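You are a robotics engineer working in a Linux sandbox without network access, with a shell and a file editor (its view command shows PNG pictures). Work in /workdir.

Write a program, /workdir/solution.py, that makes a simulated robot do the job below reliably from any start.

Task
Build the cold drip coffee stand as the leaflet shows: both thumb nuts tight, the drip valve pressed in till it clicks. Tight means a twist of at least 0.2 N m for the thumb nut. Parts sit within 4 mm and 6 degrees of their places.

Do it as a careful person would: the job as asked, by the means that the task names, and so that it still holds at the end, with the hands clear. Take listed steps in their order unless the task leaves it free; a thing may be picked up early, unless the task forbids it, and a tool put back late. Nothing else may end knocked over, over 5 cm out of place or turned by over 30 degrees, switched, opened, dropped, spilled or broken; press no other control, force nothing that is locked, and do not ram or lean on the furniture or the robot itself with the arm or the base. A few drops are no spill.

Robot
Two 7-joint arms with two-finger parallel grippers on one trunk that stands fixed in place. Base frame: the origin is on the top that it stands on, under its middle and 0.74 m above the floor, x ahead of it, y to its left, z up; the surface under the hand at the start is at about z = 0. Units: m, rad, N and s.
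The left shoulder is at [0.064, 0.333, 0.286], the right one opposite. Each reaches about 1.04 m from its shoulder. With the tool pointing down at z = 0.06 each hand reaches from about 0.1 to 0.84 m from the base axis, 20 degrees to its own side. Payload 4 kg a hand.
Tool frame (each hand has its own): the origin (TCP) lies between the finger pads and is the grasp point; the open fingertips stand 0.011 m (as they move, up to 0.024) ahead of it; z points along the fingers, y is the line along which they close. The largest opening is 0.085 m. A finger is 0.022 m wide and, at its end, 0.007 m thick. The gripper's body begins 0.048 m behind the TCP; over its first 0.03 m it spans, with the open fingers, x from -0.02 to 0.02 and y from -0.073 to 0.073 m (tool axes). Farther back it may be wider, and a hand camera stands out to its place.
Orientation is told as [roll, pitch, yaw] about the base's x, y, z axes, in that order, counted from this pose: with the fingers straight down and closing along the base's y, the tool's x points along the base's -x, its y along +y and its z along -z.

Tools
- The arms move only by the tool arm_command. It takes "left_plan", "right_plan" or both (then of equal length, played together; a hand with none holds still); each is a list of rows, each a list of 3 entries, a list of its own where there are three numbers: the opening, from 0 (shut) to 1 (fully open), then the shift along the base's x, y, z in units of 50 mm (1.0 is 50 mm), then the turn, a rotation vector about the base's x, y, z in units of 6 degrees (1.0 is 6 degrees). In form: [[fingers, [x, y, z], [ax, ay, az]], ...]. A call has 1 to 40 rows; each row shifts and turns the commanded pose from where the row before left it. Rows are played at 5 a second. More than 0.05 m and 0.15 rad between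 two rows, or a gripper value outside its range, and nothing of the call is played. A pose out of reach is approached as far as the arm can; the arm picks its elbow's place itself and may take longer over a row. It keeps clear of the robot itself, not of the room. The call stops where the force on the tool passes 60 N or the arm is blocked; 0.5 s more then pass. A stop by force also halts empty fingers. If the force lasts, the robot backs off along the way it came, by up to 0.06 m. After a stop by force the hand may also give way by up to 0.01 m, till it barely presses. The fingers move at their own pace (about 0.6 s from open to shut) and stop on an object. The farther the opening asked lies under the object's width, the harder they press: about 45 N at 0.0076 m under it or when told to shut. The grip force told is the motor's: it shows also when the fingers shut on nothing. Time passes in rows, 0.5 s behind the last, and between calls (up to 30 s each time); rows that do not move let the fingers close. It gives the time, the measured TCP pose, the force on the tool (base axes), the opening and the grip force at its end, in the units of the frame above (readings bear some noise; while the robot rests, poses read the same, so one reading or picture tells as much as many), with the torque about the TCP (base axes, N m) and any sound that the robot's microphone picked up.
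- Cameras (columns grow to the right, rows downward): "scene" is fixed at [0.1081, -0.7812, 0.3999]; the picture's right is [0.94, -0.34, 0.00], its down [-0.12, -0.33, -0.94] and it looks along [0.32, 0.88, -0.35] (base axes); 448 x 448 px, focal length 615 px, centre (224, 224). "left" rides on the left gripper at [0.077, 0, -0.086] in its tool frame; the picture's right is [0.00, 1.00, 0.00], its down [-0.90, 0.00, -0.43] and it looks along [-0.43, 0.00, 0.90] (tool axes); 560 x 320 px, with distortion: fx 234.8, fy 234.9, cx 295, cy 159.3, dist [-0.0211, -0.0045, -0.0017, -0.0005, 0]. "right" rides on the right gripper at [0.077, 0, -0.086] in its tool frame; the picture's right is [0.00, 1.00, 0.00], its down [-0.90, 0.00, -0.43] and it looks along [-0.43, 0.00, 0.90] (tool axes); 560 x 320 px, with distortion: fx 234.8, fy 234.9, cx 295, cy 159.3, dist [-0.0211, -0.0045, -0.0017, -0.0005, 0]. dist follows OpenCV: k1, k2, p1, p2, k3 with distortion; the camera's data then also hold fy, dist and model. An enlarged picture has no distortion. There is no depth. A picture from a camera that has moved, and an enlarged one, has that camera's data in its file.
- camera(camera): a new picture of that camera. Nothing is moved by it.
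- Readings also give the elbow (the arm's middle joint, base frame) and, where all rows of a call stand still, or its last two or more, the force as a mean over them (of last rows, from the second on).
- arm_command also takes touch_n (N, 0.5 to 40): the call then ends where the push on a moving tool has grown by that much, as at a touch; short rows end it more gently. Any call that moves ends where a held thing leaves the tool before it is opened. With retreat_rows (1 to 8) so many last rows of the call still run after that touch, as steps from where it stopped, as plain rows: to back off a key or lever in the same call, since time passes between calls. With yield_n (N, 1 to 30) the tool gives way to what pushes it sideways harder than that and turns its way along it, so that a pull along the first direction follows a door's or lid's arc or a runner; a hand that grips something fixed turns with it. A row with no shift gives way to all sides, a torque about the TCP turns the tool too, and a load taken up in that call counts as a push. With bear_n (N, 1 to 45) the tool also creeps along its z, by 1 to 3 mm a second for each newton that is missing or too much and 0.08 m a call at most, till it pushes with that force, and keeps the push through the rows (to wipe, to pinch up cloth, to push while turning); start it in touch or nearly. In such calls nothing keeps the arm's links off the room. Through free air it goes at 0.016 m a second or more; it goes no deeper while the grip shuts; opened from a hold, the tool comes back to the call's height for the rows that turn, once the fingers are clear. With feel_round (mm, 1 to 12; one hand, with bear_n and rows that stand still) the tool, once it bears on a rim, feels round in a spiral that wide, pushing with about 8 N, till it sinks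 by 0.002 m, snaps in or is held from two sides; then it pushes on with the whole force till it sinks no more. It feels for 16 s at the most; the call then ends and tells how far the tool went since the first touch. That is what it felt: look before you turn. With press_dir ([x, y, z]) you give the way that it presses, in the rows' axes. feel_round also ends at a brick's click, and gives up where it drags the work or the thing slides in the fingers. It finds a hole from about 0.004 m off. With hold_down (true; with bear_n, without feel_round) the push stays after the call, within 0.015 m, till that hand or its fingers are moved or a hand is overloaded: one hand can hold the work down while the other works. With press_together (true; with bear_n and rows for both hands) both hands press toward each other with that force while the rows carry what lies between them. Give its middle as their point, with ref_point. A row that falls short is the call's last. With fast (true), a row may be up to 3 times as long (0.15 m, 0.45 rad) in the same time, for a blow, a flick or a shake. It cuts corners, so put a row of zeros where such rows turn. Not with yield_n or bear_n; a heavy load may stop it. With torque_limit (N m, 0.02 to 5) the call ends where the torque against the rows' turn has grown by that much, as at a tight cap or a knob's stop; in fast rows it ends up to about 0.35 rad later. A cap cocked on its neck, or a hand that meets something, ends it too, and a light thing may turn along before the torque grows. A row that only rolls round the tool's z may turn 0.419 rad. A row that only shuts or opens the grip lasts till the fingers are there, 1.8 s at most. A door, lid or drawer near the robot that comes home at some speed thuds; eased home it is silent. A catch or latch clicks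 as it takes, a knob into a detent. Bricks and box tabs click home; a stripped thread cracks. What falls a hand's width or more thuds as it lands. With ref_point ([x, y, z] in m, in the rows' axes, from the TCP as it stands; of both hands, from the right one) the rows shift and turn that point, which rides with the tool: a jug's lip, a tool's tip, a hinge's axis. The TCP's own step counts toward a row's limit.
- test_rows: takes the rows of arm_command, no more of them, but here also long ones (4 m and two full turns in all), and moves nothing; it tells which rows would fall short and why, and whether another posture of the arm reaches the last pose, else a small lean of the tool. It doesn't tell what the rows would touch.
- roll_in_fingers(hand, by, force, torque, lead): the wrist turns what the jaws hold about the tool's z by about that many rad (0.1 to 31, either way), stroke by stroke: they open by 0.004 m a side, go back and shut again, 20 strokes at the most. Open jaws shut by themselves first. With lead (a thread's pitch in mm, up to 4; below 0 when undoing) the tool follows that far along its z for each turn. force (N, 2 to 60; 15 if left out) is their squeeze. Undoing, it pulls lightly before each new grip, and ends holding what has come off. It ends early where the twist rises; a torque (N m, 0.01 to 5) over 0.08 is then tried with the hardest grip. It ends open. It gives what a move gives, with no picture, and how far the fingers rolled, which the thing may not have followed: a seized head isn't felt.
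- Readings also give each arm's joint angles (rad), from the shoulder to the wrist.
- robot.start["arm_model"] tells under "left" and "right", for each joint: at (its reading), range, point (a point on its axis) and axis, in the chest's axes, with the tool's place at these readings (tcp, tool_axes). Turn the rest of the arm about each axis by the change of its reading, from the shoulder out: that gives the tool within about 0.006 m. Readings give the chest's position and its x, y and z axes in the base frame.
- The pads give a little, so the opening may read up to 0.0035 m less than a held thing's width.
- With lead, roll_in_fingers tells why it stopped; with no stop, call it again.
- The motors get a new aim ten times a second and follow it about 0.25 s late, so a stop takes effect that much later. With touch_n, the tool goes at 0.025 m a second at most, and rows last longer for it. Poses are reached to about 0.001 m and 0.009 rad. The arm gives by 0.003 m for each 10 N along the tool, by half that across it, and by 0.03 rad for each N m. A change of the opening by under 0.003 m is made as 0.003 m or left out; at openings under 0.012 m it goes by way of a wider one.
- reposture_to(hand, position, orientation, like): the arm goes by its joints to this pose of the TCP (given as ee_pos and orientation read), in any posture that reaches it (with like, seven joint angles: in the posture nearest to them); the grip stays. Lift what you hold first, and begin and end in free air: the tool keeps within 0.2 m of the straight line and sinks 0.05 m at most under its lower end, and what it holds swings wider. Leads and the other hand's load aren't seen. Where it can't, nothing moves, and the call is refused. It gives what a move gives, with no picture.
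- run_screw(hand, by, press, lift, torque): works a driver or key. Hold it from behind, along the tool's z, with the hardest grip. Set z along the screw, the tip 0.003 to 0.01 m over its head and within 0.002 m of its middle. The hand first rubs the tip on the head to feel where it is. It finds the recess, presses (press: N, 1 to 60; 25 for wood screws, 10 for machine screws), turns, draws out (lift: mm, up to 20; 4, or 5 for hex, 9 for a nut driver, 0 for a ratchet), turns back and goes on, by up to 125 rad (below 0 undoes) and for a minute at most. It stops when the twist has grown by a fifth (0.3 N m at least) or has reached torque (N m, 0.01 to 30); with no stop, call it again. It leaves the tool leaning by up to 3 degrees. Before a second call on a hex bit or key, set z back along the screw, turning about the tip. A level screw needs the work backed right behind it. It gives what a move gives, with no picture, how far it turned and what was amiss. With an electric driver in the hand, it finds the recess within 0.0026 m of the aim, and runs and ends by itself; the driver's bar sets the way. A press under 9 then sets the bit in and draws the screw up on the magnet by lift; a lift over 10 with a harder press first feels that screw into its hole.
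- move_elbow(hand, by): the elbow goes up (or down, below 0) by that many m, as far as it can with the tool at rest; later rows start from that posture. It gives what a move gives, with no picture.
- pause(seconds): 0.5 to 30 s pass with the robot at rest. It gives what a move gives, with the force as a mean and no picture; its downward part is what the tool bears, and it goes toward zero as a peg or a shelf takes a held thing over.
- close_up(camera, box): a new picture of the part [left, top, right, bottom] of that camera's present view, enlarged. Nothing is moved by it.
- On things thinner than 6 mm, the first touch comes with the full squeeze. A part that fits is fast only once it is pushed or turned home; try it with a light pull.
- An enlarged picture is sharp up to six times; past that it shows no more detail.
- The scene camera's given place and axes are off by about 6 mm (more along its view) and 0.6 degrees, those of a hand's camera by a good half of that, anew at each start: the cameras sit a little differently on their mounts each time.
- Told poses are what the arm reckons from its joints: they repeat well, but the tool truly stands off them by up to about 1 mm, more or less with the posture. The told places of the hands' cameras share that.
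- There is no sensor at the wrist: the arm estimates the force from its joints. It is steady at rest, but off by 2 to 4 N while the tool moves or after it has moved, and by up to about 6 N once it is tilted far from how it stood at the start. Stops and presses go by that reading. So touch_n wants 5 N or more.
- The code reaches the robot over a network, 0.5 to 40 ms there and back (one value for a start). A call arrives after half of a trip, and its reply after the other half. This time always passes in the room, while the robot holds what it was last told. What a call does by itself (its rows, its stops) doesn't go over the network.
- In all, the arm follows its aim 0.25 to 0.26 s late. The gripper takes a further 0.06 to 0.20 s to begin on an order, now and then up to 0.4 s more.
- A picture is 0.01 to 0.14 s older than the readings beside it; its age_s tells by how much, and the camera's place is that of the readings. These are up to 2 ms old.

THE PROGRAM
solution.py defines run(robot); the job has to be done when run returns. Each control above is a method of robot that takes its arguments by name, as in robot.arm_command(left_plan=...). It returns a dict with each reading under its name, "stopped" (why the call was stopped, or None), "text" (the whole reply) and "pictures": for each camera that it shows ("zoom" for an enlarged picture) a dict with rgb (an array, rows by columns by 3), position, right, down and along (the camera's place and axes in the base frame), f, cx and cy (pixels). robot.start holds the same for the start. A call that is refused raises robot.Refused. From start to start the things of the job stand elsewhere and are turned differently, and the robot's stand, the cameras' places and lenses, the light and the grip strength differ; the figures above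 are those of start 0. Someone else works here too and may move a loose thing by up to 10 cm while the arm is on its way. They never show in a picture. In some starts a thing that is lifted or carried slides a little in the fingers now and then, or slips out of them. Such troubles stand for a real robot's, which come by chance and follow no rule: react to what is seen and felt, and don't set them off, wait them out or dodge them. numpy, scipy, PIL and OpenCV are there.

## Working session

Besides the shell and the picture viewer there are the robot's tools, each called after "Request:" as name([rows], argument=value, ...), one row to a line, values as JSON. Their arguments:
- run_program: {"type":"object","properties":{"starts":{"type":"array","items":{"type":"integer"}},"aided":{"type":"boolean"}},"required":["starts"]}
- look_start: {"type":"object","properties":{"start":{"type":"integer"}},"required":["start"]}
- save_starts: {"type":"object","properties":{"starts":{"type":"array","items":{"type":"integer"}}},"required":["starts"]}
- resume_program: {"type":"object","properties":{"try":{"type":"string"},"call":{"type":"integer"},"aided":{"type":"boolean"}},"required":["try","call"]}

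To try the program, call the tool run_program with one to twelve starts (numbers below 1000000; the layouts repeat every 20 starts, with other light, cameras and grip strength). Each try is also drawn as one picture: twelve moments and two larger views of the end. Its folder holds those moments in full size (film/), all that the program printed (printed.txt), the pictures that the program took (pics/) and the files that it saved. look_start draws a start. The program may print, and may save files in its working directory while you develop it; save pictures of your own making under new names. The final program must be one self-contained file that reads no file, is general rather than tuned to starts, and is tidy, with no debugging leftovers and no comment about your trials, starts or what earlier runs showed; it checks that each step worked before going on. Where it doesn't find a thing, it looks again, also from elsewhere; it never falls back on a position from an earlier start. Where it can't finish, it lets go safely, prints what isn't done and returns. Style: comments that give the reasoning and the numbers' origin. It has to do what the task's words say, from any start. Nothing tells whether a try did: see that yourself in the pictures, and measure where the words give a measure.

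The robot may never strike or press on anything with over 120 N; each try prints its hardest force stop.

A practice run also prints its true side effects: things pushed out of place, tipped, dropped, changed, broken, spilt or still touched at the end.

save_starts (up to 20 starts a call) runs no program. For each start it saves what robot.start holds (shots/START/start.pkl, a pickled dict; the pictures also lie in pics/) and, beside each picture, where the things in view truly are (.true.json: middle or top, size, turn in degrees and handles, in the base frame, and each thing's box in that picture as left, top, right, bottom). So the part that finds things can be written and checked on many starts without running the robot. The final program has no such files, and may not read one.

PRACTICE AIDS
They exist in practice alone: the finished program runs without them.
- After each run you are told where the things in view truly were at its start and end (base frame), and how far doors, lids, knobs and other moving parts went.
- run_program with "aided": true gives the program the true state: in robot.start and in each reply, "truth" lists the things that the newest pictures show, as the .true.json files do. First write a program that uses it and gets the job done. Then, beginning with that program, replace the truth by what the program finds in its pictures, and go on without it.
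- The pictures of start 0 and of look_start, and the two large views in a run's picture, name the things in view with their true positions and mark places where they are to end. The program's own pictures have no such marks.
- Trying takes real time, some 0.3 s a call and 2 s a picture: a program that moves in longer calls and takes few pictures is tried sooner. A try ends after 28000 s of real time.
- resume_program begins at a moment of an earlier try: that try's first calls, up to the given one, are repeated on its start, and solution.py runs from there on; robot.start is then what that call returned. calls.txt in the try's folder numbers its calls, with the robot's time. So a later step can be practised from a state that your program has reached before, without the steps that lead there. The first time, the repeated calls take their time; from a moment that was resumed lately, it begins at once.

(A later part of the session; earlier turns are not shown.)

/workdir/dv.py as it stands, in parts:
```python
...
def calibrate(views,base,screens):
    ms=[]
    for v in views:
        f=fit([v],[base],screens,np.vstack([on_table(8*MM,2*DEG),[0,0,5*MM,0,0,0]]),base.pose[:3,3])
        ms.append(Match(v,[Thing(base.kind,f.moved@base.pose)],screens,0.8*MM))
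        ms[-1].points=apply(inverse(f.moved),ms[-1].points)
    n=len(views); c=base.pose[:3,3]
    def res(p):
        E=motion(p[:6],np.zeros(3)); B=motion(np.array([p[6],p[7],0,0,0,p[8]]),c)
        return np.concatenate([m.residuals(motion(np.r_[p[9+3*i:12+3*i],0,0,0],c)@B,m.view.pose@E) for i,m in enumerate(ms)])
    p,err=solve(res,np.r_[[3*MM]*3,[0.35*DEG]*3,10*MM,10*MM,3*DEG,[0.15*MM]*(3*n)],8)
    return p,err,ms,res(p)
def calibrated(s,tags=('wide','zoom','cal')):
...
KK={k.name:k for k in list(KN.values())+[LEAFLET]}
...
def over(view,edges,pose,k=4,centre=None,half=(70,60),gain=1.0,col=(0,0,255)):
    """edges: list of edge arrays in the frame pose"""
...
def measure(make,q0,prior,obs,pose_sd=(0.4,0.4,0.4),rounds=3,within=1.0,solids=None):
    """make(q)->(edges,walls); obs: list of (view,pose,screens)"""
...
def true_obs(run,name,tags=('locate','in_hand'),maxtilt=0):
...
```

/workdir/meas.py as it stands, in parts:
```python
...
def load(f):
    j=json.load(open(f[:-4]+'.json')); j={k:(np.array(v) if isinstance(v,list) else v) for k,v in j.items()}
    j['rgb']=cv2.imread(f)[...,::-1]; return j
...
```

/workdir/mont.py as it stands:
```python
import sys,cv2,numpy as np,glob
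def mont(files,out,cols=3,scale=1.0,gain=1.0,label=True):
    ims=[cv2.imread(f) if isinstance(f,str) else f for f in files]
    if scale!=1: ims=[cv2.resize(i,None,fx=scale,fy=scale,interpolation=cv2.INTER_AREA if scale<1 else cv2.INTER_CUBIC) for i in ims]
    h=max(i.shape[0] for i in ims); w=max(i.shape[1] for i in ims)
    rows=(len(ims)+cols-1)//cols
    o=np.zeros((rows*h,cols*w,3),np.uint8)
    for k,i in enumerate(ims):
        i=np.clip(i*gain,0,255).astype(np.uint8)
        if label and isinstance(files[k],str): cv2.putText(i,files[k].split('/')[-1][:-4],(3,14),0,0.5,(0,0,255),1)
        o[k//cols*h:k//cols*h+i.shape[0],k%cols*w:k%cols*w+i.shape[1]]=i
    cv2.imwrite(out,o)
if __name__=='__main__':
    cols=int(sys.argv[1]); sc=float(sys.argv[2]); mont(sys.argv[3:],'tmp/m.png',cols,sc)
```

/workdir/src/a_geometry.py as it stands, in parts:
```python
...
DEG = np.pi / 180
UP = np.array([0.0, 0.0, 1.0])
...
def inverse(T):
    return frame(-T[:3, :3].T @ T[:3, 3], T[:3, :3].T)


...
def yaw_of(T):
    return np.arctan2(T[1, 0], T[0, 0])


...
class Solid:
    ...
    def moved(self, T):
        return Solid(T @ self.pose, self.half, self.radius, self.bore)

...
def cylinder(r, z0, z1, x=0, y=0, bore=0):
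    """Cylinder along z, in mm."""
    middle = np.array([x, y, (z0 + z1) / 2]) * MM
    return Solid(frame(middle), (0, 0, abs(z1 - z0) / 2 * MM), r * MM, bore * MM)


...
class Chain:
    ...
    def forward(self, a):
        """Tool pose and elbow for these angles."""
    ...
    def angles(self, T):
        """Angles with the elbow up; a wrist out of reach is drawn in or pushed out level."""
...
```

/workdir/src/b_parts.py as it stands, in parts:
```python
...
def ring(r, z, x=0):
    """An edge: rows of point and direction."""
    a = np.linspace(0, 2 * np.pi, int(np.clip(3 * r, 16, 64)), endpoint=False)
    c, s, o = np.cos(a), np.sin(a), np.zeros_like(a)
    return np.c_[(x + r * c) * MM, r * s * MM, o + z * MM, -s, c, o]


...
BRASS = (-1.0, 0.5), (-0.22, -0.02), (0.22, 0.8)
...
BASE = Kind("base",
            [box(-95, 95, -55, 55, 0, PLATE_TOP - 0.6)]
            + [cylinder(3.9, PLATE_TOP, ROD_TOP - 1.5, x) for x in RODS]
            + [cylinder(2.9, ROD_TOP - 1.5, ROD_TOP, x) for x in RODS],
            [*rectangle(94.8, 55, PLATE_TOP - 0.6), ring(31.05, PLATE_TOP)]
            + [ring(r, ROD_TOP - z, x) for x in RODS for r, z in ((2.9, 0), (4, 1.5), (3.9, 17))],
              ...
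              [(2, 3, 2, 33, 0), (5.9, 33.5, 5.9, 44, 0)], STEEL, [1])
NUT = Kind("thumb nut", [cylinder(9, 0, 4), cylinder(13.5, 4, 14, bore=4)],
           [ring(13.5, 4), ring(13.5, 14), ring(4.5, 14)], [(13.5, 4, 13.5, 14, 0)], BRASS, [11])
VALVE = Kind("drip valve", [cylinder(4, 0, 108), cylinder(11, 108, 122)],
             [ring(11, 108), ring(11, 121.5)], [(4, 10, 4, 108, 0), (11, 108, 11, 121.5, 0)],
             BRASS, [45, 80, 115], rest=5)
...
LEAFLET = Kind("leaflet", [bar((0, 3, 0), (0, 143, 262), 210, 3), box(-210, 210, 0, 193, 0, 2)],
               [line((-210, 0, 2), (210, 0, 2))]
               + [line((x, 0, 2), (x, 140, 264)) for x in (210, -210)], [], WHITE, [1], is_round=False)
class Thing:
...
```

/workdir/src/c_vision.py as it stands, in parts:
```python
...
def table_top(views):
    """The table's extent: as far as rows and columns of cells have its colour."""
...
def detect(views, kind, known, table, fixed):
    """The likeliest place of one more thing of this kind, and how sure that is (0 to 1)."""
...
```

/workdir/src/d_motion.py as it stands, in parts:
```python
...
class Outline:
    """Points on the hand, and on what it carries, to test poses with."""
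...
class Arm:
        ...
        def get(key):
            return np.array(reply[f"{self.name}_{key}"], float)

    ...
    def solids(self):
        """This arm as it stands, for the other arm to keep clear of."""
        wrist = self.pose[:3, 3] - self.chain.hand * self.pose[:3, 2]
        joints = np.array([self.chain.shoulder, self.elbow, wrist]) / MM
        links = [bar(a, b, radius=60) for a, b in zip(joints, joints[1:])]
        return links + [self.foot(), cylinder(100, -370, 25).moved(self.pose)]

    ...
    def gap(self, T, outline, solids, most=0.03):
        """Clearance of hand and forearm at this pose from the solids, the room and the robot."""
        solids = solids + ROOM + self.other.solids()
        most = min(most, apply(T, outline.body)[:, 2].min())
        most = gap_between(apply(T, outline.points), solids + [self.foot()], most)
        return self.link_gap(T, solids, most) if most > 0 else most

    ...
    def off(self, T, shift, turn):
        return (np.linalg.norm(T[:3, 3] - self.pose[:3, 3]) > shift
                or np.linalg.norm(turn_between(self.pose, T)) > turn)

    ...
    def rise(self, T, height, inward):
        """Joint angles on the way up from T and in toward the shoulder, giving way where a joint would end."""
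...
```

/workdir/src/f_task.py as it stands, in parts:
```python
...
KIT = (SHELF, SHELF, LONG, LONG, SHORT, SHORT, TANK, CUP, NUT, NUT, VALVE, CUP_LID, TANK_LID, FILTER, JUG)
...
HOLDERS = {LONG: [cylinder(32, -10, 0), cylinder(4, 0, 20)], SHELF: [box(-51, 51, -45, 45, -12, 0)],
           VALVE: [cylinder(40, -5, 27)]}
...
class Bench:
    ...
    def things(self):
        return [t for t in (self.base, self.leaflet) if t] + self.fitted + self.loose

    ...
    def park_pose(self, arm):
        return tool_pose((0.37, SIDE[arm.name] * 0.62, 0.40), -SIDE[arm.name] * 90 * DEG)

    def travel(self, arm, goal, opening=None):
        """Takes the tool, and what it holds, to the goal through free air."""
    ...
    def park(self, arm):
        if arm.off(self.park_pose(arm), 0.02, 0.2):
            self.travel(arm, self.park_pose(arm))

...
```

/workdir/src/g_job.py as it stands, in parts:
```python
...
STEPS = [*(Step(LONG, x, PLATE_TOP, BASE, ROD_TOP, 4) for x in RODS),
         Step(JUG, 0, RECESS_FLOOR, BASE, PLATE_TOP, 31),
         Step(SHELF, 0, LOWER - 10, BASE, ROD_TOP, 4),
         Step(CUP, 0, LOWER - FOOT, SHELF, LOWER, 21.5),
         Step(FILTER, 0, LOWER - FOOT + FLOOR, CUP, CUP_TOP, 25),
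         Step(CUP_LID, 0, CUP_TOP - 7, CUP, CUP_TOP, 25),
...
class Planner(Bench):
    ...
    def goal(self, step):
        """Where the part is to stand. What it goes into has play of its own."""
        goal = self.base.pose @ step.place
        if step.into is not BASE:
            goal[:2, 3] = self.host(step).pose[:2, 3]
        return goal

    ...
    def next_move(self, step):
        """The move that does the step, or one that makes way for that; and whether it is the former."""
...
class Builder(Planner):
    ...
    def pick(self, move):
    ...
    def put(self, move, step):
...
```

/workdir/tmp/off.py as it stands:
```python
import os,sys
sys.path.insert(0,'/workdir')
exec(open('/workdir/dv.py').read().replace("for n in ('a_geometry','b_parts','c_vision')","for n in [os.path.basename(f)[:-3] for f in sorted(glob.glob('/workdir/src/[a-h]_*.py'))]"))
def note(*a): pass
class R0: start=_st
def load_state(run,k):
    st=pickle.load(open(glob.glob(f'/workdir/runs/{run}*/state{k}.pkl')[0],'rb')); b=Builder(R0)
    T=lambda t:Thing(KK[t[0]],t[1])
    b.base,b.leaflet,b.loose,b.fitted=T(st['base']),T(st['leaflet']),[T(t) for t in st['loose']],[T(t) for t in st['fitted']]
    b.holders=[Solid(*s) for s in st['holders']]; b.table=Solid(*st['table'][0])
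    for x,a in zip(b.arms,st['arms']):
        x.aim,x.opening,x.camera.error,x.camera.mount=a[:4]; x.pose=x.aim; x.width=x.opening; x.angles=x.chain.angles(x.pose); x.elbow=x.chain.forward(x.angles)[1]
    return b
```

View /workdir/tmp/m.png

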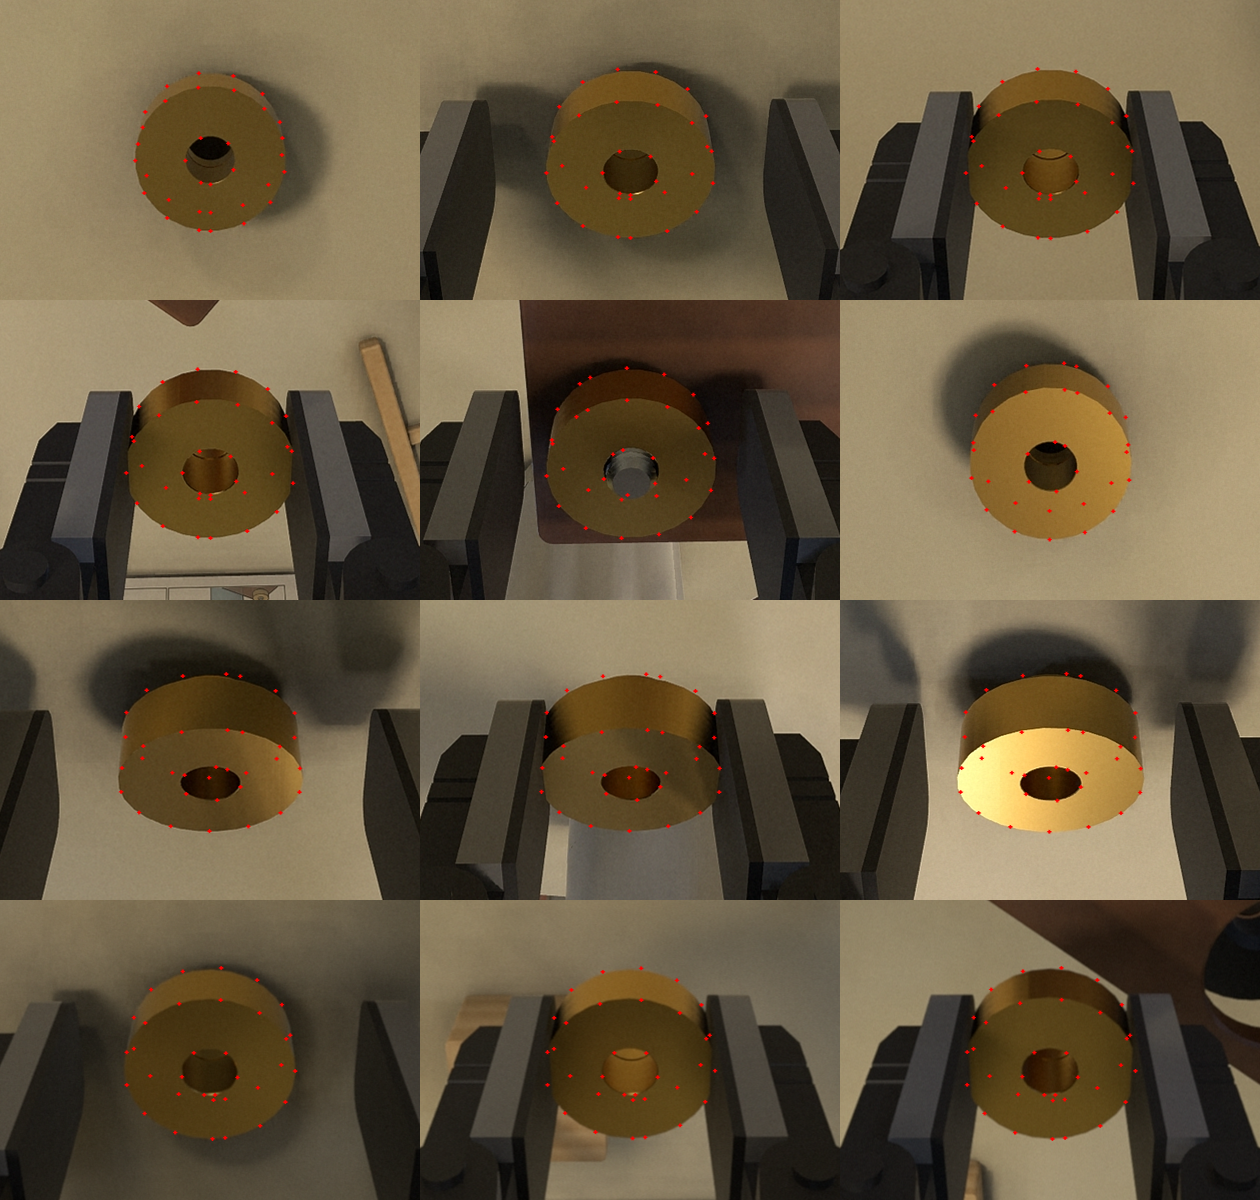

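```bash
cd /workdir && cat > tmp/m_nut.py <<'E'
exec(open('/workdir/tmp/off.py').read())
obs=true_obs('027','thumb nut',tags=('locate',))
print([(o[0].n[1],np.round(o[1][2,3]*1e3)) for o in obs])
obs=[o for o in obs if o[0].n[1] in (100,101,112,113,114,117,118,119,130)]
def make(q):
    return [ring(q[0],q[1]),ring(q[0],q[2]),ring(q[3],q[2])],[(q[0],q[1],q[0],q[2],0)]
q0=[13.5,4,14,4.5]
sol=[cylinder(9,0,4),cylinder(13.2,4.2,13.8,bore=4.8)]
q,P=measure(make,q0,[.5,1,.05,.5],[(v,p,[]) for v,p,s in obs],pose_sd=(.6,.6,.3),rounds=4,within=0.7,solids=sol)
for name in ('drip valve',):
    obs=true_obs('027',name,tags=('locate',))
    print([(o[0].n[1],np.round(o[1][2,3]*1e3)) for o in obs])
    obs=[o for o in obs if o[0].n[1] in (151,152,160)]
    def make(q):
        return [ring(q[0],q[1]),ring(q[0],q[2])],[(q[0],q[1],q[0],q[2],0),(q[3],40,q[3],q[1],0)]
    sol=[cylinder(3.8,0,108),cylinder(10.8,108.3,121.2)]
    q,P=measure(make,[11,108,121.5,4],[.5,1,.5,.3],[(v,p,[]) for v,p,s in obs],pose_sd=(.6,.6,.3),rounds=4,within=0.7,solids=sol)
    ims=[over(o[0],[e[::2] for e in make(q)[0]],p,k=2,half=(110,150),centre=p[:3,3]+UP*0.1) for o,p in zip(obs,P)]
    cv2.imwrite('tmp/m.png',np.hstack(ims))
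E
python3 tmp/m_nut.py; grep -h " held " runs/02[57]*/notes.txt | awk '{$1="";print}' | cut -c1-110 | sort | head -70
```

```text
[(100, np.float64(0.0)), (101, np.float64(0.0)), (112, np.float64(247.0)), (113, np.float64(0.0)), (114, np.float64(0.0)), (117, np.float64(0.0)), (118, np.float64(0.0)), (119, np.float64(0.0)), (124, np.float64(290.0)), (130, np.float64(247.0))]
q [13.467  4.985 14.014  4.382] 
err [0.027 0.124 0.049 0.037] 
clear per edge [0.808 0.841 0.875 0.854 0.84 ] 
off mean [-0.447  0.201  0.065] sd [0.3   0.425 0.087]
[(160, np.float64(235.0))]
q [ 10.897 108.221 121.606   3.917] 
err [0.091 0.419 0.334 0.195] 
clear per edge [0.795 0.83  0.856 0.919 0.194 0.186] 
off mean [-0.229  0.432  0.058] sd [0. 0. 0.]
 held cup lid: sup 0.77 n 98 shift [ 0.11 0.15 -0.25] turn [-0. 0.09 -0. ]
 held cup lid: sup 0.78 n 98 shift [ 0.11 0.02 -0.07] turn [-0. 0.06 0. ]
 held cup lid: sup 0.80 n 98 shift [-0.05 0.01 0.03] turn [-0. 0.02 0. ]
 held cup lid: sup 0.81 n 98 shift [-0.02 0.04 0.03] turn [ 0. 0.03 -0. ]
 held cup lid: sup 0.82 n 98 shift [ 0.05 0.01 -0.12] turn [ 0. 0.03 -0. ]
 held cup lid: sup 0.83 n 98 shift [ 0.04 0.01 -0.04] turn [0. 0.03 0. ]
 held drip valve: sup 0.80 n 78 shift [ 0.19 0.15 -0.12] turn [ 0. -0.04 0. ]
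 held drip valve: sup 0.80 n 78 shift [ 0.2 -0.01 -0.16] turn [-0. -0.07 0. ]
 held drip valve: sup 0.84 n 78 shift [ 0.07 0.01 -0.1 ] turn [-0. -0.03 -0. ]
 held filter: sup 0.81 n 97 shift [0. 0.09 0.24] turn [0. 0.14 0. ]
 held filter: sup 0.82 n 97 shift [-0.01 -0.01 0.22] turn [-0. 0.15 0. ]
 held filter: sup 0.83 n 97 shift [-0.04 -0.01 0.05] turn [0. 0.03 0. ]
 held filter: sup 0.84 n 97 shift [-0.03 -0.03 0.16] turn [0. 0.07 0. ]
 held filter: sup 0.86 n 98 shift [-0.06 -0.05 0.12] turn [-0. 0.07 0. ]
 held filter: sup 0.86 n 98 shift [-0.06 0. 0.04] turn [0. 0.04 0. ]
 held grounds cup: sup 0.70 n 145 shift [-0.01 -0.06 0.07] turn [-0. 0.03 -0. ]
 held grounds cup: sup 0.72 n 145 shift [ 0.15 -0.14 -0.25] turn [-0. -0.09 0. ]
 held grounds cup: sup 0.73 n 143 shift [ 0.23 -0.11 -0.27] turn [-0. -0.12 -0. ]
 held grounds cup: sup 0.73 n 144 shift [ 0.14 -0.36 0.04] turn [-0. -0. -0.]
 held grounds cup: sup 0.76 n 144 shift [-0.04 0.08 0.04] turn [-0. 0.03 -0. ]
 held grounds cup: sup 0.76 n 144 shift [-0.15 0.06 0.15] turn [0. 0.08 0. ]
 held jug: sup 0.39 n 184 shift [-0.21 -0.05 0.15] turn [ 0. -0.07 -0. ]
 held jug: sup 0.42 n 186 shift [-0.16 0.01 0.01] turn [-0. 0.02 -0. ]
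 held jug: sup 0.49 n 184 shift [-0.09 -0.02 -0.04] turn [-0. -0.03 -0. ]
 held jug: sup 0.50 n 183 shift [-0.17 -0.09 -0.26] turn [0. 0.01 0. ]
 held jug: sup 0.52 n 186 shift [-0.02 -0.06 -0.1 ] turn [-0. 0. 0.]
 held jug: sup 0.52 n 194 shift [-0.06 0.02 -0.13] turn [ 0. -0.01 -0. ]
 held long sleeve: sup 0.83 n 85 shift [ 0.09 0.18 -0.02] turn [ 0. -0.12 0. ]
 held long sleeve: sup 0.85 n 85 shift [ 0.09 0.18 -0.06] turn [-0. -0.09 0. ]
 held long sleeve: sup 0.85 n 85 shift [-0.05 0.08 -0.07] turn [-0. -0.01 0. ]
 held long sleeve: sup 0.86 n 85 shift [ 0.06 -0. -0.06] turn [-0. -0.1 -0. ]
 held long sleeve: sup 0.91 n 84 shift [-0.01 0.12 -0.04] turn [-0. -0.12 0. ]
 held long sleeve: sup 0.91 n 86 shift [-0.12 0.08 0. ] turn [-0. -0.03 -0. ]
 held long sleeve: sup 0.92 n 84 shift [-0.06 0.24 0.06] turn [ 0. -0.03 -0. ]
 held long sleeve: sup 0.93 n 85 shift [-0.08 -0.31 0.01] turn [-0. -0.1 -0. ]
 held long sleeve: sup 0.94 n 84 shift [ 0. -0.06 -0.05] turn [-0. 0.05 0. ]
 held long sleeve: sup 0.94 n 84 shift [ 0.19 -0.16 0.07] turn [ 0. -0.07 0. ]
 held long sleeve: sup 0.94 n 86 shift [ 0.08 -0.08 -0.07] turn [ 0. -0.01 -0. ]
 held long sleeve: sup 0.94 n 86 shift [ 0.13 -0.11 0. ] turn [-0. -0.07 -0. ]
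 held shelf: sup 0.73 n 149 shift [ 0.12 0.05 -0.19] turn [0. 0. 0.]
 held shelf: sup 0.74 n 148 shift [-0.23 -0.13 -0.1 ] turn [-0. -0.29 -0. ]
 held shelf: sup 0.75 n 148 shift [ 0.08 -0.03 -0.01] turn [ 0. -0.13 0. ]
 held shelf: sup 0.75 n 148 shift [ 0.15 0.07 -0.25] turn [ 0. -0.15 0. ]
 held shelf: sup 0.76 n 148 shift [-0.35 -0.1 0.13] turn [ 0. -0.25 0. ]
 held shelf: sup 0.79 n 149 shift [ 0.05 0.01 -0.11] turn [-0. -0.14 0. ]
 held shelf: sup 0.81 n 142 shift [ 0.03 -0.01 -0.02] turn [-0. -0.05 -0. ]
 held shelf: sup 0.81 n 142 shift [-0.12 -0.06 -0.01] turn [-0. -0.06 0. ]
 held shelf: sup 0.83 n 142 shift [ 0.04 -0. -0.21] turn [0. 0.06 0. ]
 held short sleeve: sup 0.89 n 55 shift [ 0.22 -0.03 -0.11] turn [-0. -0.03 0. ]
 held short sleeve: sup 0.89 n 56 shift [ 0.03 -0.19 0.01] turn [0. 0.07 0. ]
 held short sleeve: sup 0.90 n 54 shift [0.12 0.19 0.06] turn [-0. 0.05 0. ]
 held short sleeve: sup 0.90 n 60 shift [-0.2 -0.66 0.06] turn [-0. -0.16 -0. ]
 held short sleeve: sup 0.91 n 56 shift [ 0.08 -0.33 -0.08] turn [ 0. -0.06 -0. ]
 held short sleeve: sup 0.94 n 60 shift [-0.18 0.4 0.02] turn [ 0. -0.1 -0. ]
 held short sleeve: sup 0.95 n 61 shift [-0.11 -0.04 -0. ] turn [-0. -0.1 -0. ]
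 held tank lid: sup 0.74 n 90 shift [-0.02 -0. 0.03] turn [ 0. -0.02 -0. ]
 held tank lid: sup 0.81 n 90 shift [-0.02 0.02 0.01] turn [ 0. 0.02 -0. ]
 held tank lid: sup 0.81 n 90 shift [-0.06 0.1 0.14] turn [ 0. -0.01 -0. ]
 held thumb nut: sup 0.81 n 49 shift [ 0.14 -0.03 -0.23] turn [-0. -0.09 0. ]
 held thumb nut: sup 0.81 n 49 shift [ 0.39 0.07 -0.29] turn [-0. -0.09 0. ]
 held thumb nut: sup 0.84 n 49 shift [ 0.08 -0.06 -0.24] turn [-0. -0.12 0. ]
 held thumb nut: sup 0.84 n 49 shift [ 0.45 0.24 -0.36] turn [-0. -0.09 0. ]
 held thumb nut: sup 0.85 n 49 shift [ 0.37 0.04 -0.41] turn [-0. -0.09 0. ]
 held thumb nut: sup 0.86 n 49 shift [ 0.31 0.02 -0.48] turn [ 0. -0.11 0. ]
 held thumb nut: sup 0.86 n 49 shift [ 0.44 0.13 -0.12] turn [ 0. -0.04 -0. ]
 held thumb nut: sup 0.91 n 49 shift [ 0.3 0. -0.24] turn [ 0. -0.11 -0. ]
 held water tank: sup 0.61 n 163 shift [ 0.03 0.27 -0.14] turn [-0. -0.01 0. ]
 held water tank: sup 0.65 n 164 shift [-0.03 -0.1 0.02] turn [-0. -0.04 0. ]
 held water tank: sup 0.67 n 161 shift [-0.02 -0.27 0.01] turn [ 0. 0.15 -0. ]
```

View /workdir/tmp/m.png

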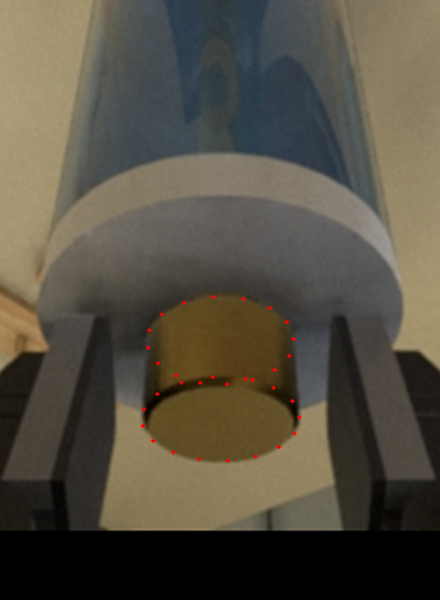

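```bash
cd /workdir && for d in runs/010* runs/011*; do echo $d $(stat -c '%y' $d/solution.py | cut -c12-19) $(ls -tr $d/pics | head -1 | xargs -I{} stat -c '%y' $d/pics/{} | cut -c12-19) $(stat -c '%y' $d/data.pkl | cut -c12-19) $(stat -c '%y' $d/film.png | cut -c12-19) $(tail -1 $d/calls.txt); done; ls -l --time-style=full-iso runs/027_start0 | grep -E "state|solution|film.png|log" | awk '{print $7,$9}' | sort; nproc
```

```text
runs/010_start24 05:51:55 00:00:00 05:53:46 00:00:00 33 83.8 s arm_command
runs/010_start25 05:51:48 00:00:00 05:53:48 00:00:00 36 92.7 s arm_command
runs/010_start26 05:51:01 00:00:00 05:53:12 00:00:00 36 92.8 s arm_command
runs/010_start27 05:51:01 00:00:00 05:52:44 00:00:00 30 74.7 s arm_command
runs/010_start28 05:51:55 00:00:00 05:53:53 00:00:00 37 91.5 s arm_command
runs/010_start29 05:52:02 00:00:00 05:53:46 00:00:00 33 83.2 s arm_command
runs/010_start30 05:51:04 00:00:00 05:52:51 00:00:00 32 76.0 s arm_command
runs/010_start31 05:51:04 00:00:00 05:52:57 00:00:00 32 80.1 s arm_command
runs/011_start32 05:59:41 00:00:00 06:01:23 00:00:00 35 87.2 s arm_command
runs/011_start33 05:59:05 00:00:00 06:00:56 00:00:00 36 97.0 s arm_command
runs/011_start34 05:59:04 00:00:00 06:00:51 00:00:00 36 96.8 s arm_command
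runs/011_start35 05:59:35 00:00:00 06:01:21 00:00:00 36 92.9 s arm_command
runs/011_start36 05:59:04 00:00:00 06:00:52 00:00:00 36 93.4 s arm_command
runs/011_start37 05:59:05 00:00:00 06:00:37 00:00:00 33 82.5 s arm_command
runs/011_start38 05:59:35 00:00:00 06:01:13 00:00:00 36 90.5 s arm_command
runs/011_start39 05:59:33 00:00:00 06:00:59 00:00:00 31 81.9 s arm_command
00:00:00.000000000 film.png
08:14:39.229256405 solution.py
08:16:08.035255504 state0.pkl
08:17:02.212377745 state1.pkl
08:17:45.714181970 state2.pkl
08:18:42.381620941 state3.pkl
08:19:30.126918981 state4.pkl
08:20:14.724347770 state5.pkl
08:20:58.651791889 state6.pkl
08:21:47.736598937 state7.pkl
08:22:48.503397321 state8.pkl
08:23:36.540407990 state9.pkl
08:24:16.311265066 state10.pkl
08:30:57.182819520 state11.pkl
08:37:42.268868712 state12.pkl
08:38:31.964909707 state13.pkl
08:39:21.739081588 state14.pkl
08:40:30.198843689 log.pkl
2
```

```bash
cd /workdir && python3 - <<'E'
import re
p='src/b_parts.py'; s=open(p).read()
s=s.replace('''[cylinder(9, 0, 4), cylinder(13.5, 4, 14, bore=4)],
           [ring(13.5, 4), ring(13.5, 14), ring(4.5, 14)], [(13.5, 4, 13.5, 14, 0)], BRASS, [11])''','''[cylinder(9, 0, 5), cylinder(13.5, 5, 14, bore=4)],
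           [ring(13.45, 5), ring(13.45, 14), ring(4.4, 14)], [(13.45, 5, 13.45, 14, 0)], BRASS, [11])''')
s=s.replace('''[ring(11, 108), ring(11, 121.5)], [(4, 10, 4, 108, 0), (11, 108, 11, 121.5, 0)],''','''[ring(10.9, 108.2), ring(10.9, 121.6)], [(4, 10, 4, 108, 0), (10.9, 108.2, 10.9, 121.6, 0)],''')
open(p,'w').write(s)
E
cat tmp/t_plan.py | head -40; ls tmp/*.pkl tmp/*.py | tr '\n' ' '
```

```text
exec(open('/workdir/dv.py').read())
exec(open('/workdir/src/d_motion.py').read()); exec(open('/workdir/src/e_plan.py').read())
class R: start=_st
L,Rr=Arm(R,'left'),Arm(R,'right'); L.other=Rr; Rr.other=L
for a,s in ((L,1),(Rr,-1)):
    a.pose=a.aim=tool_pose((0.12,s*0.62,0.42),-s*90*DEG); a.angles=a.chain.angles(a.pose); a.elbow=a.chain.forward(a.angles)[1]
P=19
STEPS=[(LONG,70,P),(LONG,-70,P),(JUG,0,15),(SHELF,0,P+120),(CUP,0,P+116.5),(FILTER,0,P+133.5),(CUP_LID,0,P+177.5),(SHORT,70,P+130),(SHORT,-70,P+130),(SHELF,0,P+215),(NUT,70,P+225),(NUT,-70,P+225),(TANK,0,P+211.5),(TANK_LID,0,P+305.5),(VALVE,0,P+220)]
import os
def world(s):
    fn=f'/workdir/tmp/world_{s}.pkl'
    if not os.path.exists(fn):
        vs,th=calibrated(s,('wide','zoom')); found=[]
        fixed=[cylinder(52,0,335,60,330),cylinder(52,0,335,60,-330),cylinder(50,0,135)]; tab=table_top(vs)
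        for kind in (BASE,LEAFLET,SHELF,SHELF,LONG,LONG,SHORT,SHORT,TANK,CUP,NUT,NUT,VALVE,CUP_LID,TANK_LID,FILTER,JUG): found.append(detect(vs,kind,found,tab,fixed)[0])
        pickle.dump([(t.kind.name,t.pose) for t in found],open(fn,'wb'))
    K={k.name:k for k in list(KN.values())+[LEAFLET]}
    return [Thing(K[n],p) for n,p in pickle.load(open(fn,'rb'))]
if __name__=='__main__':
  for s in map(int,sys.argv[1:]):
    th=world(s); base=th[0]; placed=[]; txt=''; t0=time.time()
    holders=[{LONG:cylinder(32,-10,0),SHORT:cylinder(32,-10,0),SHELF:box(-51,51,-45,45,-12,0),VALVE:cylinder(40,-5,27)}[t.kind].moved(t.pose) for t in th if t.kind.rest]
    for kind,x,z in STEPS:
        goal=Thing(kind,base.pose@frame((x*MM,0,z*MM)))
        top=max(s.high[2] for s in solids_of([base]+placed))
        best=None
        for k,hold in enumerate(HOLDS[kind]):
            for arm in (L,Rr):
                for t in [t for t in th if t.kind is kind and t not in placed]:
                    floor=best[0] if best else 0.0
                    sol=solids_of(o for o in th if o is not t)+holders
                    a=best_stance(arm,hold,t,sol,0.04,hold.opening,floor)
                    if not a: continue
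                    b=best_stance(arm,hold,goal,sol,top+0.025-z*MM,hold.width+(3 if kind is FILTER else 10)*MM,floor)
                    if b: best=(min(a.merit,b.merit),arm,hold,t,a,b)
            if best and best[0]>=0.8: break
        t=best[3] if best else [t for t in th if t.kind is kind and t not in placed][0]
        t.pose=goal.pose; placed.append(t)
        txt+=f' {kind.name[:5]}:'+(f'{best[1].name[0]}{best[2].tilt/DEG:.0f}'+(f'/{best[2].aside/MM:.0f}' if kind is SHELF else '')+('' if best[0]>=0.8 else f'({best[4].merit:.1f},{best[5].merit:.1f})') if best else 'NONE')
    print(s,round(time.time()-t0),txt,flush=True)
tmp/cal_24.pkl tmp/cal_25.pkl tmp/cal_26.pkl tmp/cal_27.pkl tmp/cal_28.pkl tmp/cal_29.pkl tmp/cal_30.pkl tmp/cal_31.pkl tmp/cal_32.pkl tmp/cal_33.pkl tmp/cal_34.pkl tmp/cal_35.pkl tmp/cal_36.pkl tmp/cal_37.pkl tmp/cal_38.pkl tmp/cal_39.pkl tmp/fk.py tmp/m_cup.py tmp/m_filter.py tmp/m_nut.py tmp/mount.py tmp/off.py tmp/poses.pkl tmp/probe.py tmp/show.py tmp/t1.py tmp/t2.py tmp/t_cal.py tmp/t_cal2.py tmp/t_cal3.py tmp/t_chain.py tmp/t_col.py tmp/t_det.py tmp/t_leaf.py tmp/t_plan.py tmp/tab.py tmp/tr.py tmp/tri.py tmp/world_24.pkl tmp/world_25.pkl tmp/world_26.pkl tmp/world_27.pkl tmp/world_28.pkl tmp/world_29.pkl tmp/world_30.pkl tmp/world_31.pkl tmp/world_32.pkl tmp/world_33.pkl tmp/world_34.pkl tmp/world_35.pkl tmp/world_36.pkl tmp/world_37.pkl tmp/world_38.pkl tmp/world_39.pkl 
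```

```bash
cd /workdir && cat > tmp/t_plan.py <<'E'
exec(open('/workdir/tmp/off.py').read())
def world(s):
    fn=f'/workdir/tmp/world_{s}.pkl'
    if not os.path.exists(fn):
        vs,th=calibrated(s,('wide','zoom')); found=[]
        fixed=[cylinder(52,0,335,60,330),cylinder(52,0,335,60,-330),cylinder(50,0,135)]; tab=table_top(vs)
        for kind in (BASE,LEAFLET,*KIT): found.append(detect(vs,kind,found,tab,fixed)[0])
        pickle.dump([(t.kind.name,t.pose) for t in found],open(fn,'wb'))
    return [Thing(KK[n],p) for n,p in pickle.load(open(fn,'rb'))]
def jump(arm,T):
    if arm.load: arm.load.pose=T@inverse(arm.pose)@arm.load.pose
    arm.pose=arm.aim=T; arm.angles=arm.chain.angles(T); arm.elbow=arm.chain.forward(arm.angles)[1]
def follow(arm,legs,opening=None):
    jump(arm,legs[-1][-1])
    if opening is not None: arm.width=opening
    return dict(stopped=None)
Arm.follow=follow; Arm.straighten=lambda a:None
def bench(s):
    th=world(s); b=Builder(R0); b.base,b.leaflet,*b.loose=th
    b.holders=[x.moved(t.pose) for t in b.loose for x in HOLDERS.get(t.kind,[])]
    for a in b.arms: jump(a,b.park_pose(a))
    return b
def simulate(b,tag):
    txt=''; t0=time.time()
    for step in STEPS:
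        final=False
        for _ in range(4):
            t1=time.time()
            try:
                m,final=b.next_move(step)
                txt+=f' {m.part.kind.name[:5]}{"" if final else "~"}:{m.arm.name[0]}{m.hold.tilt/DEG:.0f}'+('' if m.merit>=0.6 else f'({m.pick.merit:.2f},{m.put.merit:.2f})')+(f'[{time.time()-t1:.0f}s]' if time.time()-t1>8 else '')
                a=m.arm; b.park(a.other); b.travel(a,m.pick.above,m.hold.opening); jump(a,m.pick.pose); a.load=m.part; a.width=m.hold.width; jump(a,m.pick.above)
                b.travel(a,m.put.above); jump(a,m.put.pose); a.load=None; a.width=m.hold.release; jump(a,m.put.above)
                m.part.pose=m.goal
            except Trouble as e:
                txt+=f' !!{step.kind.name}: {e}'; final=True
                for a in b.arms: a.load=None; jump(a,b.park_pose(a))
                part=[t for t in b.loose if t.kind is step.kind][0]; part.pose=b.goal(step); b.loose.remove(part); b.fitted.append(part); break
            if final:
                b.loose.remove(m.part); b.fitted.append(m.part); break
    try: [b.park(a) for a in b.arms]
    except Trouble as e: txt+=f' !!park {e}'
    print(tag,round(time.time()-t0),txt,flush=True)
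if __name__=='__main__':
    for s in map(int,sys.argv[1:]): simulate(bench(s),s)
E
export OMP_NUM_THREADS=1 OPENBLAS_NUM_THREADS=1; (timeout 560 python3 tmp/t_plan.py 20 21 22 23 24 25 26 27 28 29 > tmp/p1.txt 2>&1 & timeout 560 python3 tmp/t_plan.py 30 31 32 33 34 35 36 37 38 39 > tmp/p2.txt 2>&1; wait); cat tmp/p1.txt tmp/p2.txt
```

```text
Traceback (most recent call last):
  File "/workdir/tmp/t_plan.py", line 45, in <module>
    for s in map(int,sys.argv[1:]): simulate(bench(s),s)
                                             ~~~~~^^^
  File "/workdir/tmp/t_plan.py", line 19, in bench
    th=world(s); b=Builder(R0); b.base,b.leaflet,*b.loose=th
  File "/workdir/tmp/t_plan.py", line 5, in world
    vs,th=calibrated(s,('wide','zoom')); found=[]
          ~~~~~~~~~~^^^^^^^^^^^^^^^^^^^
  File "<string>", line 66, in calibrated
  File "<string>", line 59, in calibrate
  File "<string>", line 439, in solve
TypeError: object of type 'int' has no len()
30 8  long :l45 long :l45 jug:r50 shelf:r0 groun:r0 filte:l0 cup l:r0 short:l45 short:l45 shelf:r10 thumb:l0 thumb:l0 water:l0 tank :r0 drip :r20
31 8  long :l45 long :r45 jug:r0(1.00,0.51) shelf:l0(0.56,0.68) groun:l0 filte:l0 cup l:l0 short:l45 short:l45 shelf:r10 thumb~:r30 !!thumb nut: the right arm has no clear way thumb~:l20 thumb:l0 water:r0 tank :r0 drip :r20
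32 9  long :l45 long :l45 jug:r-50 shelf:l0(0.50,0.67) groun:l0 filte:l0 cup l:r0 short:l45 short:l45 shelf:r10 thumb:l0 thumb:r0 water:r0 tank :l0 drip :r20
33 10  long :l45 long :l45 jug:r-50 shelf:r0(0.55,0.68) groun:l0 filte:r0 cup l:l0 short:l45 short:l45 shelf:r10 thumb:l0 thumb~:l20 thumb:r0 water:r0 tank :r0 drip :l20
34 8  long :r45 long :l45 jug:l50 shelf:r0 groun:l0 filte:l0 cup l:r0 short:l45 short:l45 shelf:r0 thumb:l0 thumb~:l20 thumb:r0 water:r0 tank :l15 drip :r20
35 9  long :l45 long :l45 jug:r50 shelf:r0 groun:r0 filte:r0 cup l:r0 short:l45 short:l45 shelf:r0 thumb:l0 thumb:l0(0.26,1.00) water:r15 tank :r0 drip :r20
36 7  long :l45 long :l45 jug:r50(1.00,0.58) shelf:r0 groun:r15 filte:l0 cup l:r0 short:l45 short:l45 shelf:r0 thumb:l0 thumb:l0 water:l0 tank :r0 drip :r20
37 8  long :l45 long :l45 jug:l50 shelf:r0 groun:r0 filte:l0 cup l:r0 short:l45 short:l45 shelf:r0 thumb:l0 thumb~:l20 thumb:r0 water:r0 tank :l0 drip :r20
38 8  long :l45 long :l45 jug:r50 shelf:r0 groun:r0 filte:r0 cup l:l15 short:l45 short:l45 shelf:l10 thumb:l0 thumb:l0 water:r0 tank :r0 drip :r20
39 9  long :l45 long :l45 jug:r50(1.00,0.52) shelf~:r-10 shelf:l0 groun:r0 filte:r0 cup l:r0 short:l45 short:l45 shelf:r-20 thumb:l0 thumb:l0(0.28,1.00) water:l0 tank :l0 drip :r20
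```

```bash
cd /workdir && sed -i 's/p,err=solve(res,np.r_\[\[3\*MM\]/p,err=solve(res,np.concatenate([m.share for m in ms]),np.r_[[3*MM]/' dv.py && export OMP_NUM_THREADS=1 OPENBLAS_NUM_THREADS=1; (timeout 560 python3 tmp/t_plan.py 20 21 24 25 26 > tmp/p1.txt 2>&1 & timeout 560 python3 tmp/t_plan.py 22 23 27 28 29  > tmp/p2.txt 2>&1; wait); cat tmp/p1.txt tmp/p2.txt
cat > tmp/t1.py <<'E'
__name__='x'
exec(open('/workdir/tmp/t_plan.py').read())
b=bench(31)
for t in b.things(): print(t.kind.name,t.pose[:3,3],yaw_of(t.pose)/DEG)
old=Bench.travel
def tr(self,arm,goal,opening=None):
    try: old(self,arm,goal,opening)
    except Trouble:
        print('FAIL',arm.name,arm.pose[:3,3],arm.chain.angles(arm.pose),goal[:3,3],arm.chain.angles(goal),arm.load)
        o=Outline(arm.width); print(arm.gap(arm.pose,o,self.solids(arm.load)),arm.gap(goal,o,self.solids(arm.load)))
        for T in (arm.pose,goal):
          for h in (0,.22,.34,.46,.52):
            for inw in (0,.12):
                w=arm.rise(T,max(h,T[2,3]),inw); print(h,inw,np.array([arm.gap(arm.chain.forward(a)[0],o,self.solids(arm.load)) for a in w])*1e3)
        raise
Bench.travel=tr
simulate(b,31)
E
python3 tmp/t1.py
```

```text
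20 9  long :r45 long :l45 jug:r50 shelf:l0 groun:r0 filte:l0 cup l:r0 short:l45 short:l45 shelf:l0 thumb:l0 thumb~:l20 thumb:r0 water:r0 tank :l0 drip :r20
21 7  long :l45 long :l45 jug:l0(1.00,0.51) shelf:r0 groun:r0 filte:r0 cup l:r0 short:l45 short:l45 shelf:l0 thumb:l0 thumb:r0 water:l0 tank :r0 drip :r20
24 8  long :l45 long :l45 jug:l50 shelf:r0 groun:r0 filte:r0 cup l:l0 short:l45 short:l45 shelf:r0 thumb:l0 thumb:l0 water:r0 tank :r0 drip :r20
25 7  long :l45 long :l45 jug:l-50(1.00,0.58) shelf:r0 groun:l15 filte:l0 cup l:l15 short:l45 short:l45 !!shelf: no hand finds room to fit the shelf thumb:l0 thumb:l0 water:l0 tank :r0 drip :r20
26 7  long :r45 long :l45 jug:l50(1.00,0.58) shelf:l0(0.45,0.67) groun:l0 filte:l0 cup l:l15 short:l45 short:l45 shelf:r-10 thumb:l0 thumb:r0(0.57,1.00) !!thumb nut: the right arm has no clear way water:r0 tank :r0 drip :r20
22 8  long :l45 long :l45 jug:l0(1.00,0.51) shelf:r0 groun:l15 filte:l0 cup l:r15 short:l45 short:l45 shelf:r0 thumb:l0 thumb:r0 water:r0 tank :r28 drip :r20
23 7  long :l45 long :l45 jug:l0(1.00,0.51) shelf:l0(0.36,0.68) groun:r0 filte:r0 cup l:r15 short:l45 short:l45 shelf:r10 thumb:l0 thumb~:l20 thumb:l0 water:r0 tank :r0 drip :r20
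27 8  long :l45 long :r45 jug:l50 shelf:l0 groun:r0 filte:l0 cup l:l0 short:l45 short:l45 shelf:l10 thumb:l0 thumb~:r20 !!thumb nut: the right arm has no clear way water:l0 tank :l0 drip :r20
28 8  long :l45 long :l45 jug:r0(1.00,0.51) shelf:r0 groun:l0 filte:r0 cup l:l0 short:l45 short:l45 shelf:r0 thumb:l0 thumb~:l20 thumb:r0 water:r0 tank :r15 drip :r20
29 9  long :l45 long :l45 jug:r50(1.00,0.58) shelf:l0 groun:r0 filte:l0 cup l:r0 short:l45 short:l45 shelf:r0 thumb:l0 thumb:r0 water:r0 tank :l0 drip :r20
base [0.203 0.153 0.   ] 44.93583190500012
leaflet [0.53  0.082 0.   ] -86.39613215713217
shelf [0.345 0.396 0.012] 92.60411266305863
shelf [0.256 0.392 0.012] 92.83316913995591
long sleeve [0.434 0.447 0.01 ] 0.0
long sleeve [0.431 0.397 0.01 ] 0.0
short sleeve [0.427 0.297 0.01 ] 0.0
short sleeve [0.429 0.347 0.01 ] 0.0
water tank [ 0.366 -0.148  0.   ] 0.0
grounds cup [ 0.252 -0.324  0.   ] 0.0
thumb nut [0.137 0.435 0.   ] 0.0
thumb nut [0.231 0.534 0.   ] 0.0
drip valve [ 0.462 -0.101  0.005] 0.0
cup lid [ 0.181 -0.039  0.   ] 0.0
tank lid [ 0.395 -0.008  0.   ] 0.0
filter [0.45  0.197 0.   ] 0.0
jug [0.406 0.103 0.   ] 0.0
FAIL right [0.187 0.136 0.311] [ 1.365  0.317  0.     1.479 -0.102  1.201 -2.53 ] [0.145 0.428 0.17 ] [1.271 1.112 0.    0.57  0.502 1.278 1.866] None
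0.029999999999999992 0.011940547279232987
0 0 [30.]
0 0.12 [30.    30.    29.303 28.512 30.    30.    30.   ]
0.22 0 [30.]
0.22 0.12 [30.    30.    29.303 28.512 30.    30.    30.   ]
0.34 0 [30. 30. 30.]
0.34 0.12 [30. 30. 30. 30. 30. 30. 30. 30.]
0.46 0 [30. 30. 30. 30. 30. 30. 30. 30. 30.]
0.46 0.12 [30. 30. 30. 30. 30. 30. 30. 30. 30. 30. 30.]
0.52 0 [30. 30. 30. 30. 30. 30. 30. 30. 30. 30. 30. 30.]
0.52 0.12 [30. 30. 30. 30. 30. 30. 30. 30. 30. 30. 30. 30. 30. 30.]
0 0 [11.941]
0 0.12 [ 11.941  -2.039 -11.163 -11.705 -15.869 -12.477  -1.817]
0.22 0 [11.941 10.668  6.14   2.023]
0.22 0.12 [ 11.941  -0.233  -9.307 -12.587 -13.978  -2.124  -2.196  -1.817]
0.34 0 [ 11.941   9.776   5.101  -0.123  -6.367  -8.118 -15.324 -21.939 -27.263 -31.671]
0.34 0.12 [ 11.941   4.011  -0.64   -6.068  -9.64  -13.499 -16.202 -16.947 -17.236 -19.386 -16.863  -9.174]
0.46 0 [ 11.941   9.644   4.893  -0.538  -6.344  -9.437 -15.735 -22.168 -27.045 -32.365 -33.314 -35.702 -35.177 -31.372 -27.32  -24.506]
0.46 0.12 [ 11.941   6.483  -0.251  -6.964 -13.766 -20.442 -25.591 -26.8   -26.631 -30.646 -33.975 -33.069 -29.386 -23.317 -15.139 -10.005  -8.839]
0.52 0 [ 11.941   9.614   4.841  -0.653  -6.439  -9.923 -15.831 -22.213 -27.113 -32.507 -33.276 -36.4   -34.644 -31.12  -26.888 -24.453 -20.327 -10.516   4.728]
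0.52 0.12 [ 11.941   7.361   0.493  -6.181 -12.855 -19.395 -25.402 -28.864 -29.972 -29.833 -34.316 -37.82  -36.384 -27.5   -15.446 -10.342  -7.255  -2.971   4.54
  16.51 ]
31 8  long :l45 long :r45 jug:r0(1.00,0.51) shelf:l0(0.56,0.68) groun:l0 filte:l0 cup l:l0 short:l45 short:l45 shelf:r10 thumb~:r30 !!thumb nut: the right arm has no clear way thumb~:l20 thumb:l0 water:r0 tank :r0 drip :r20
```

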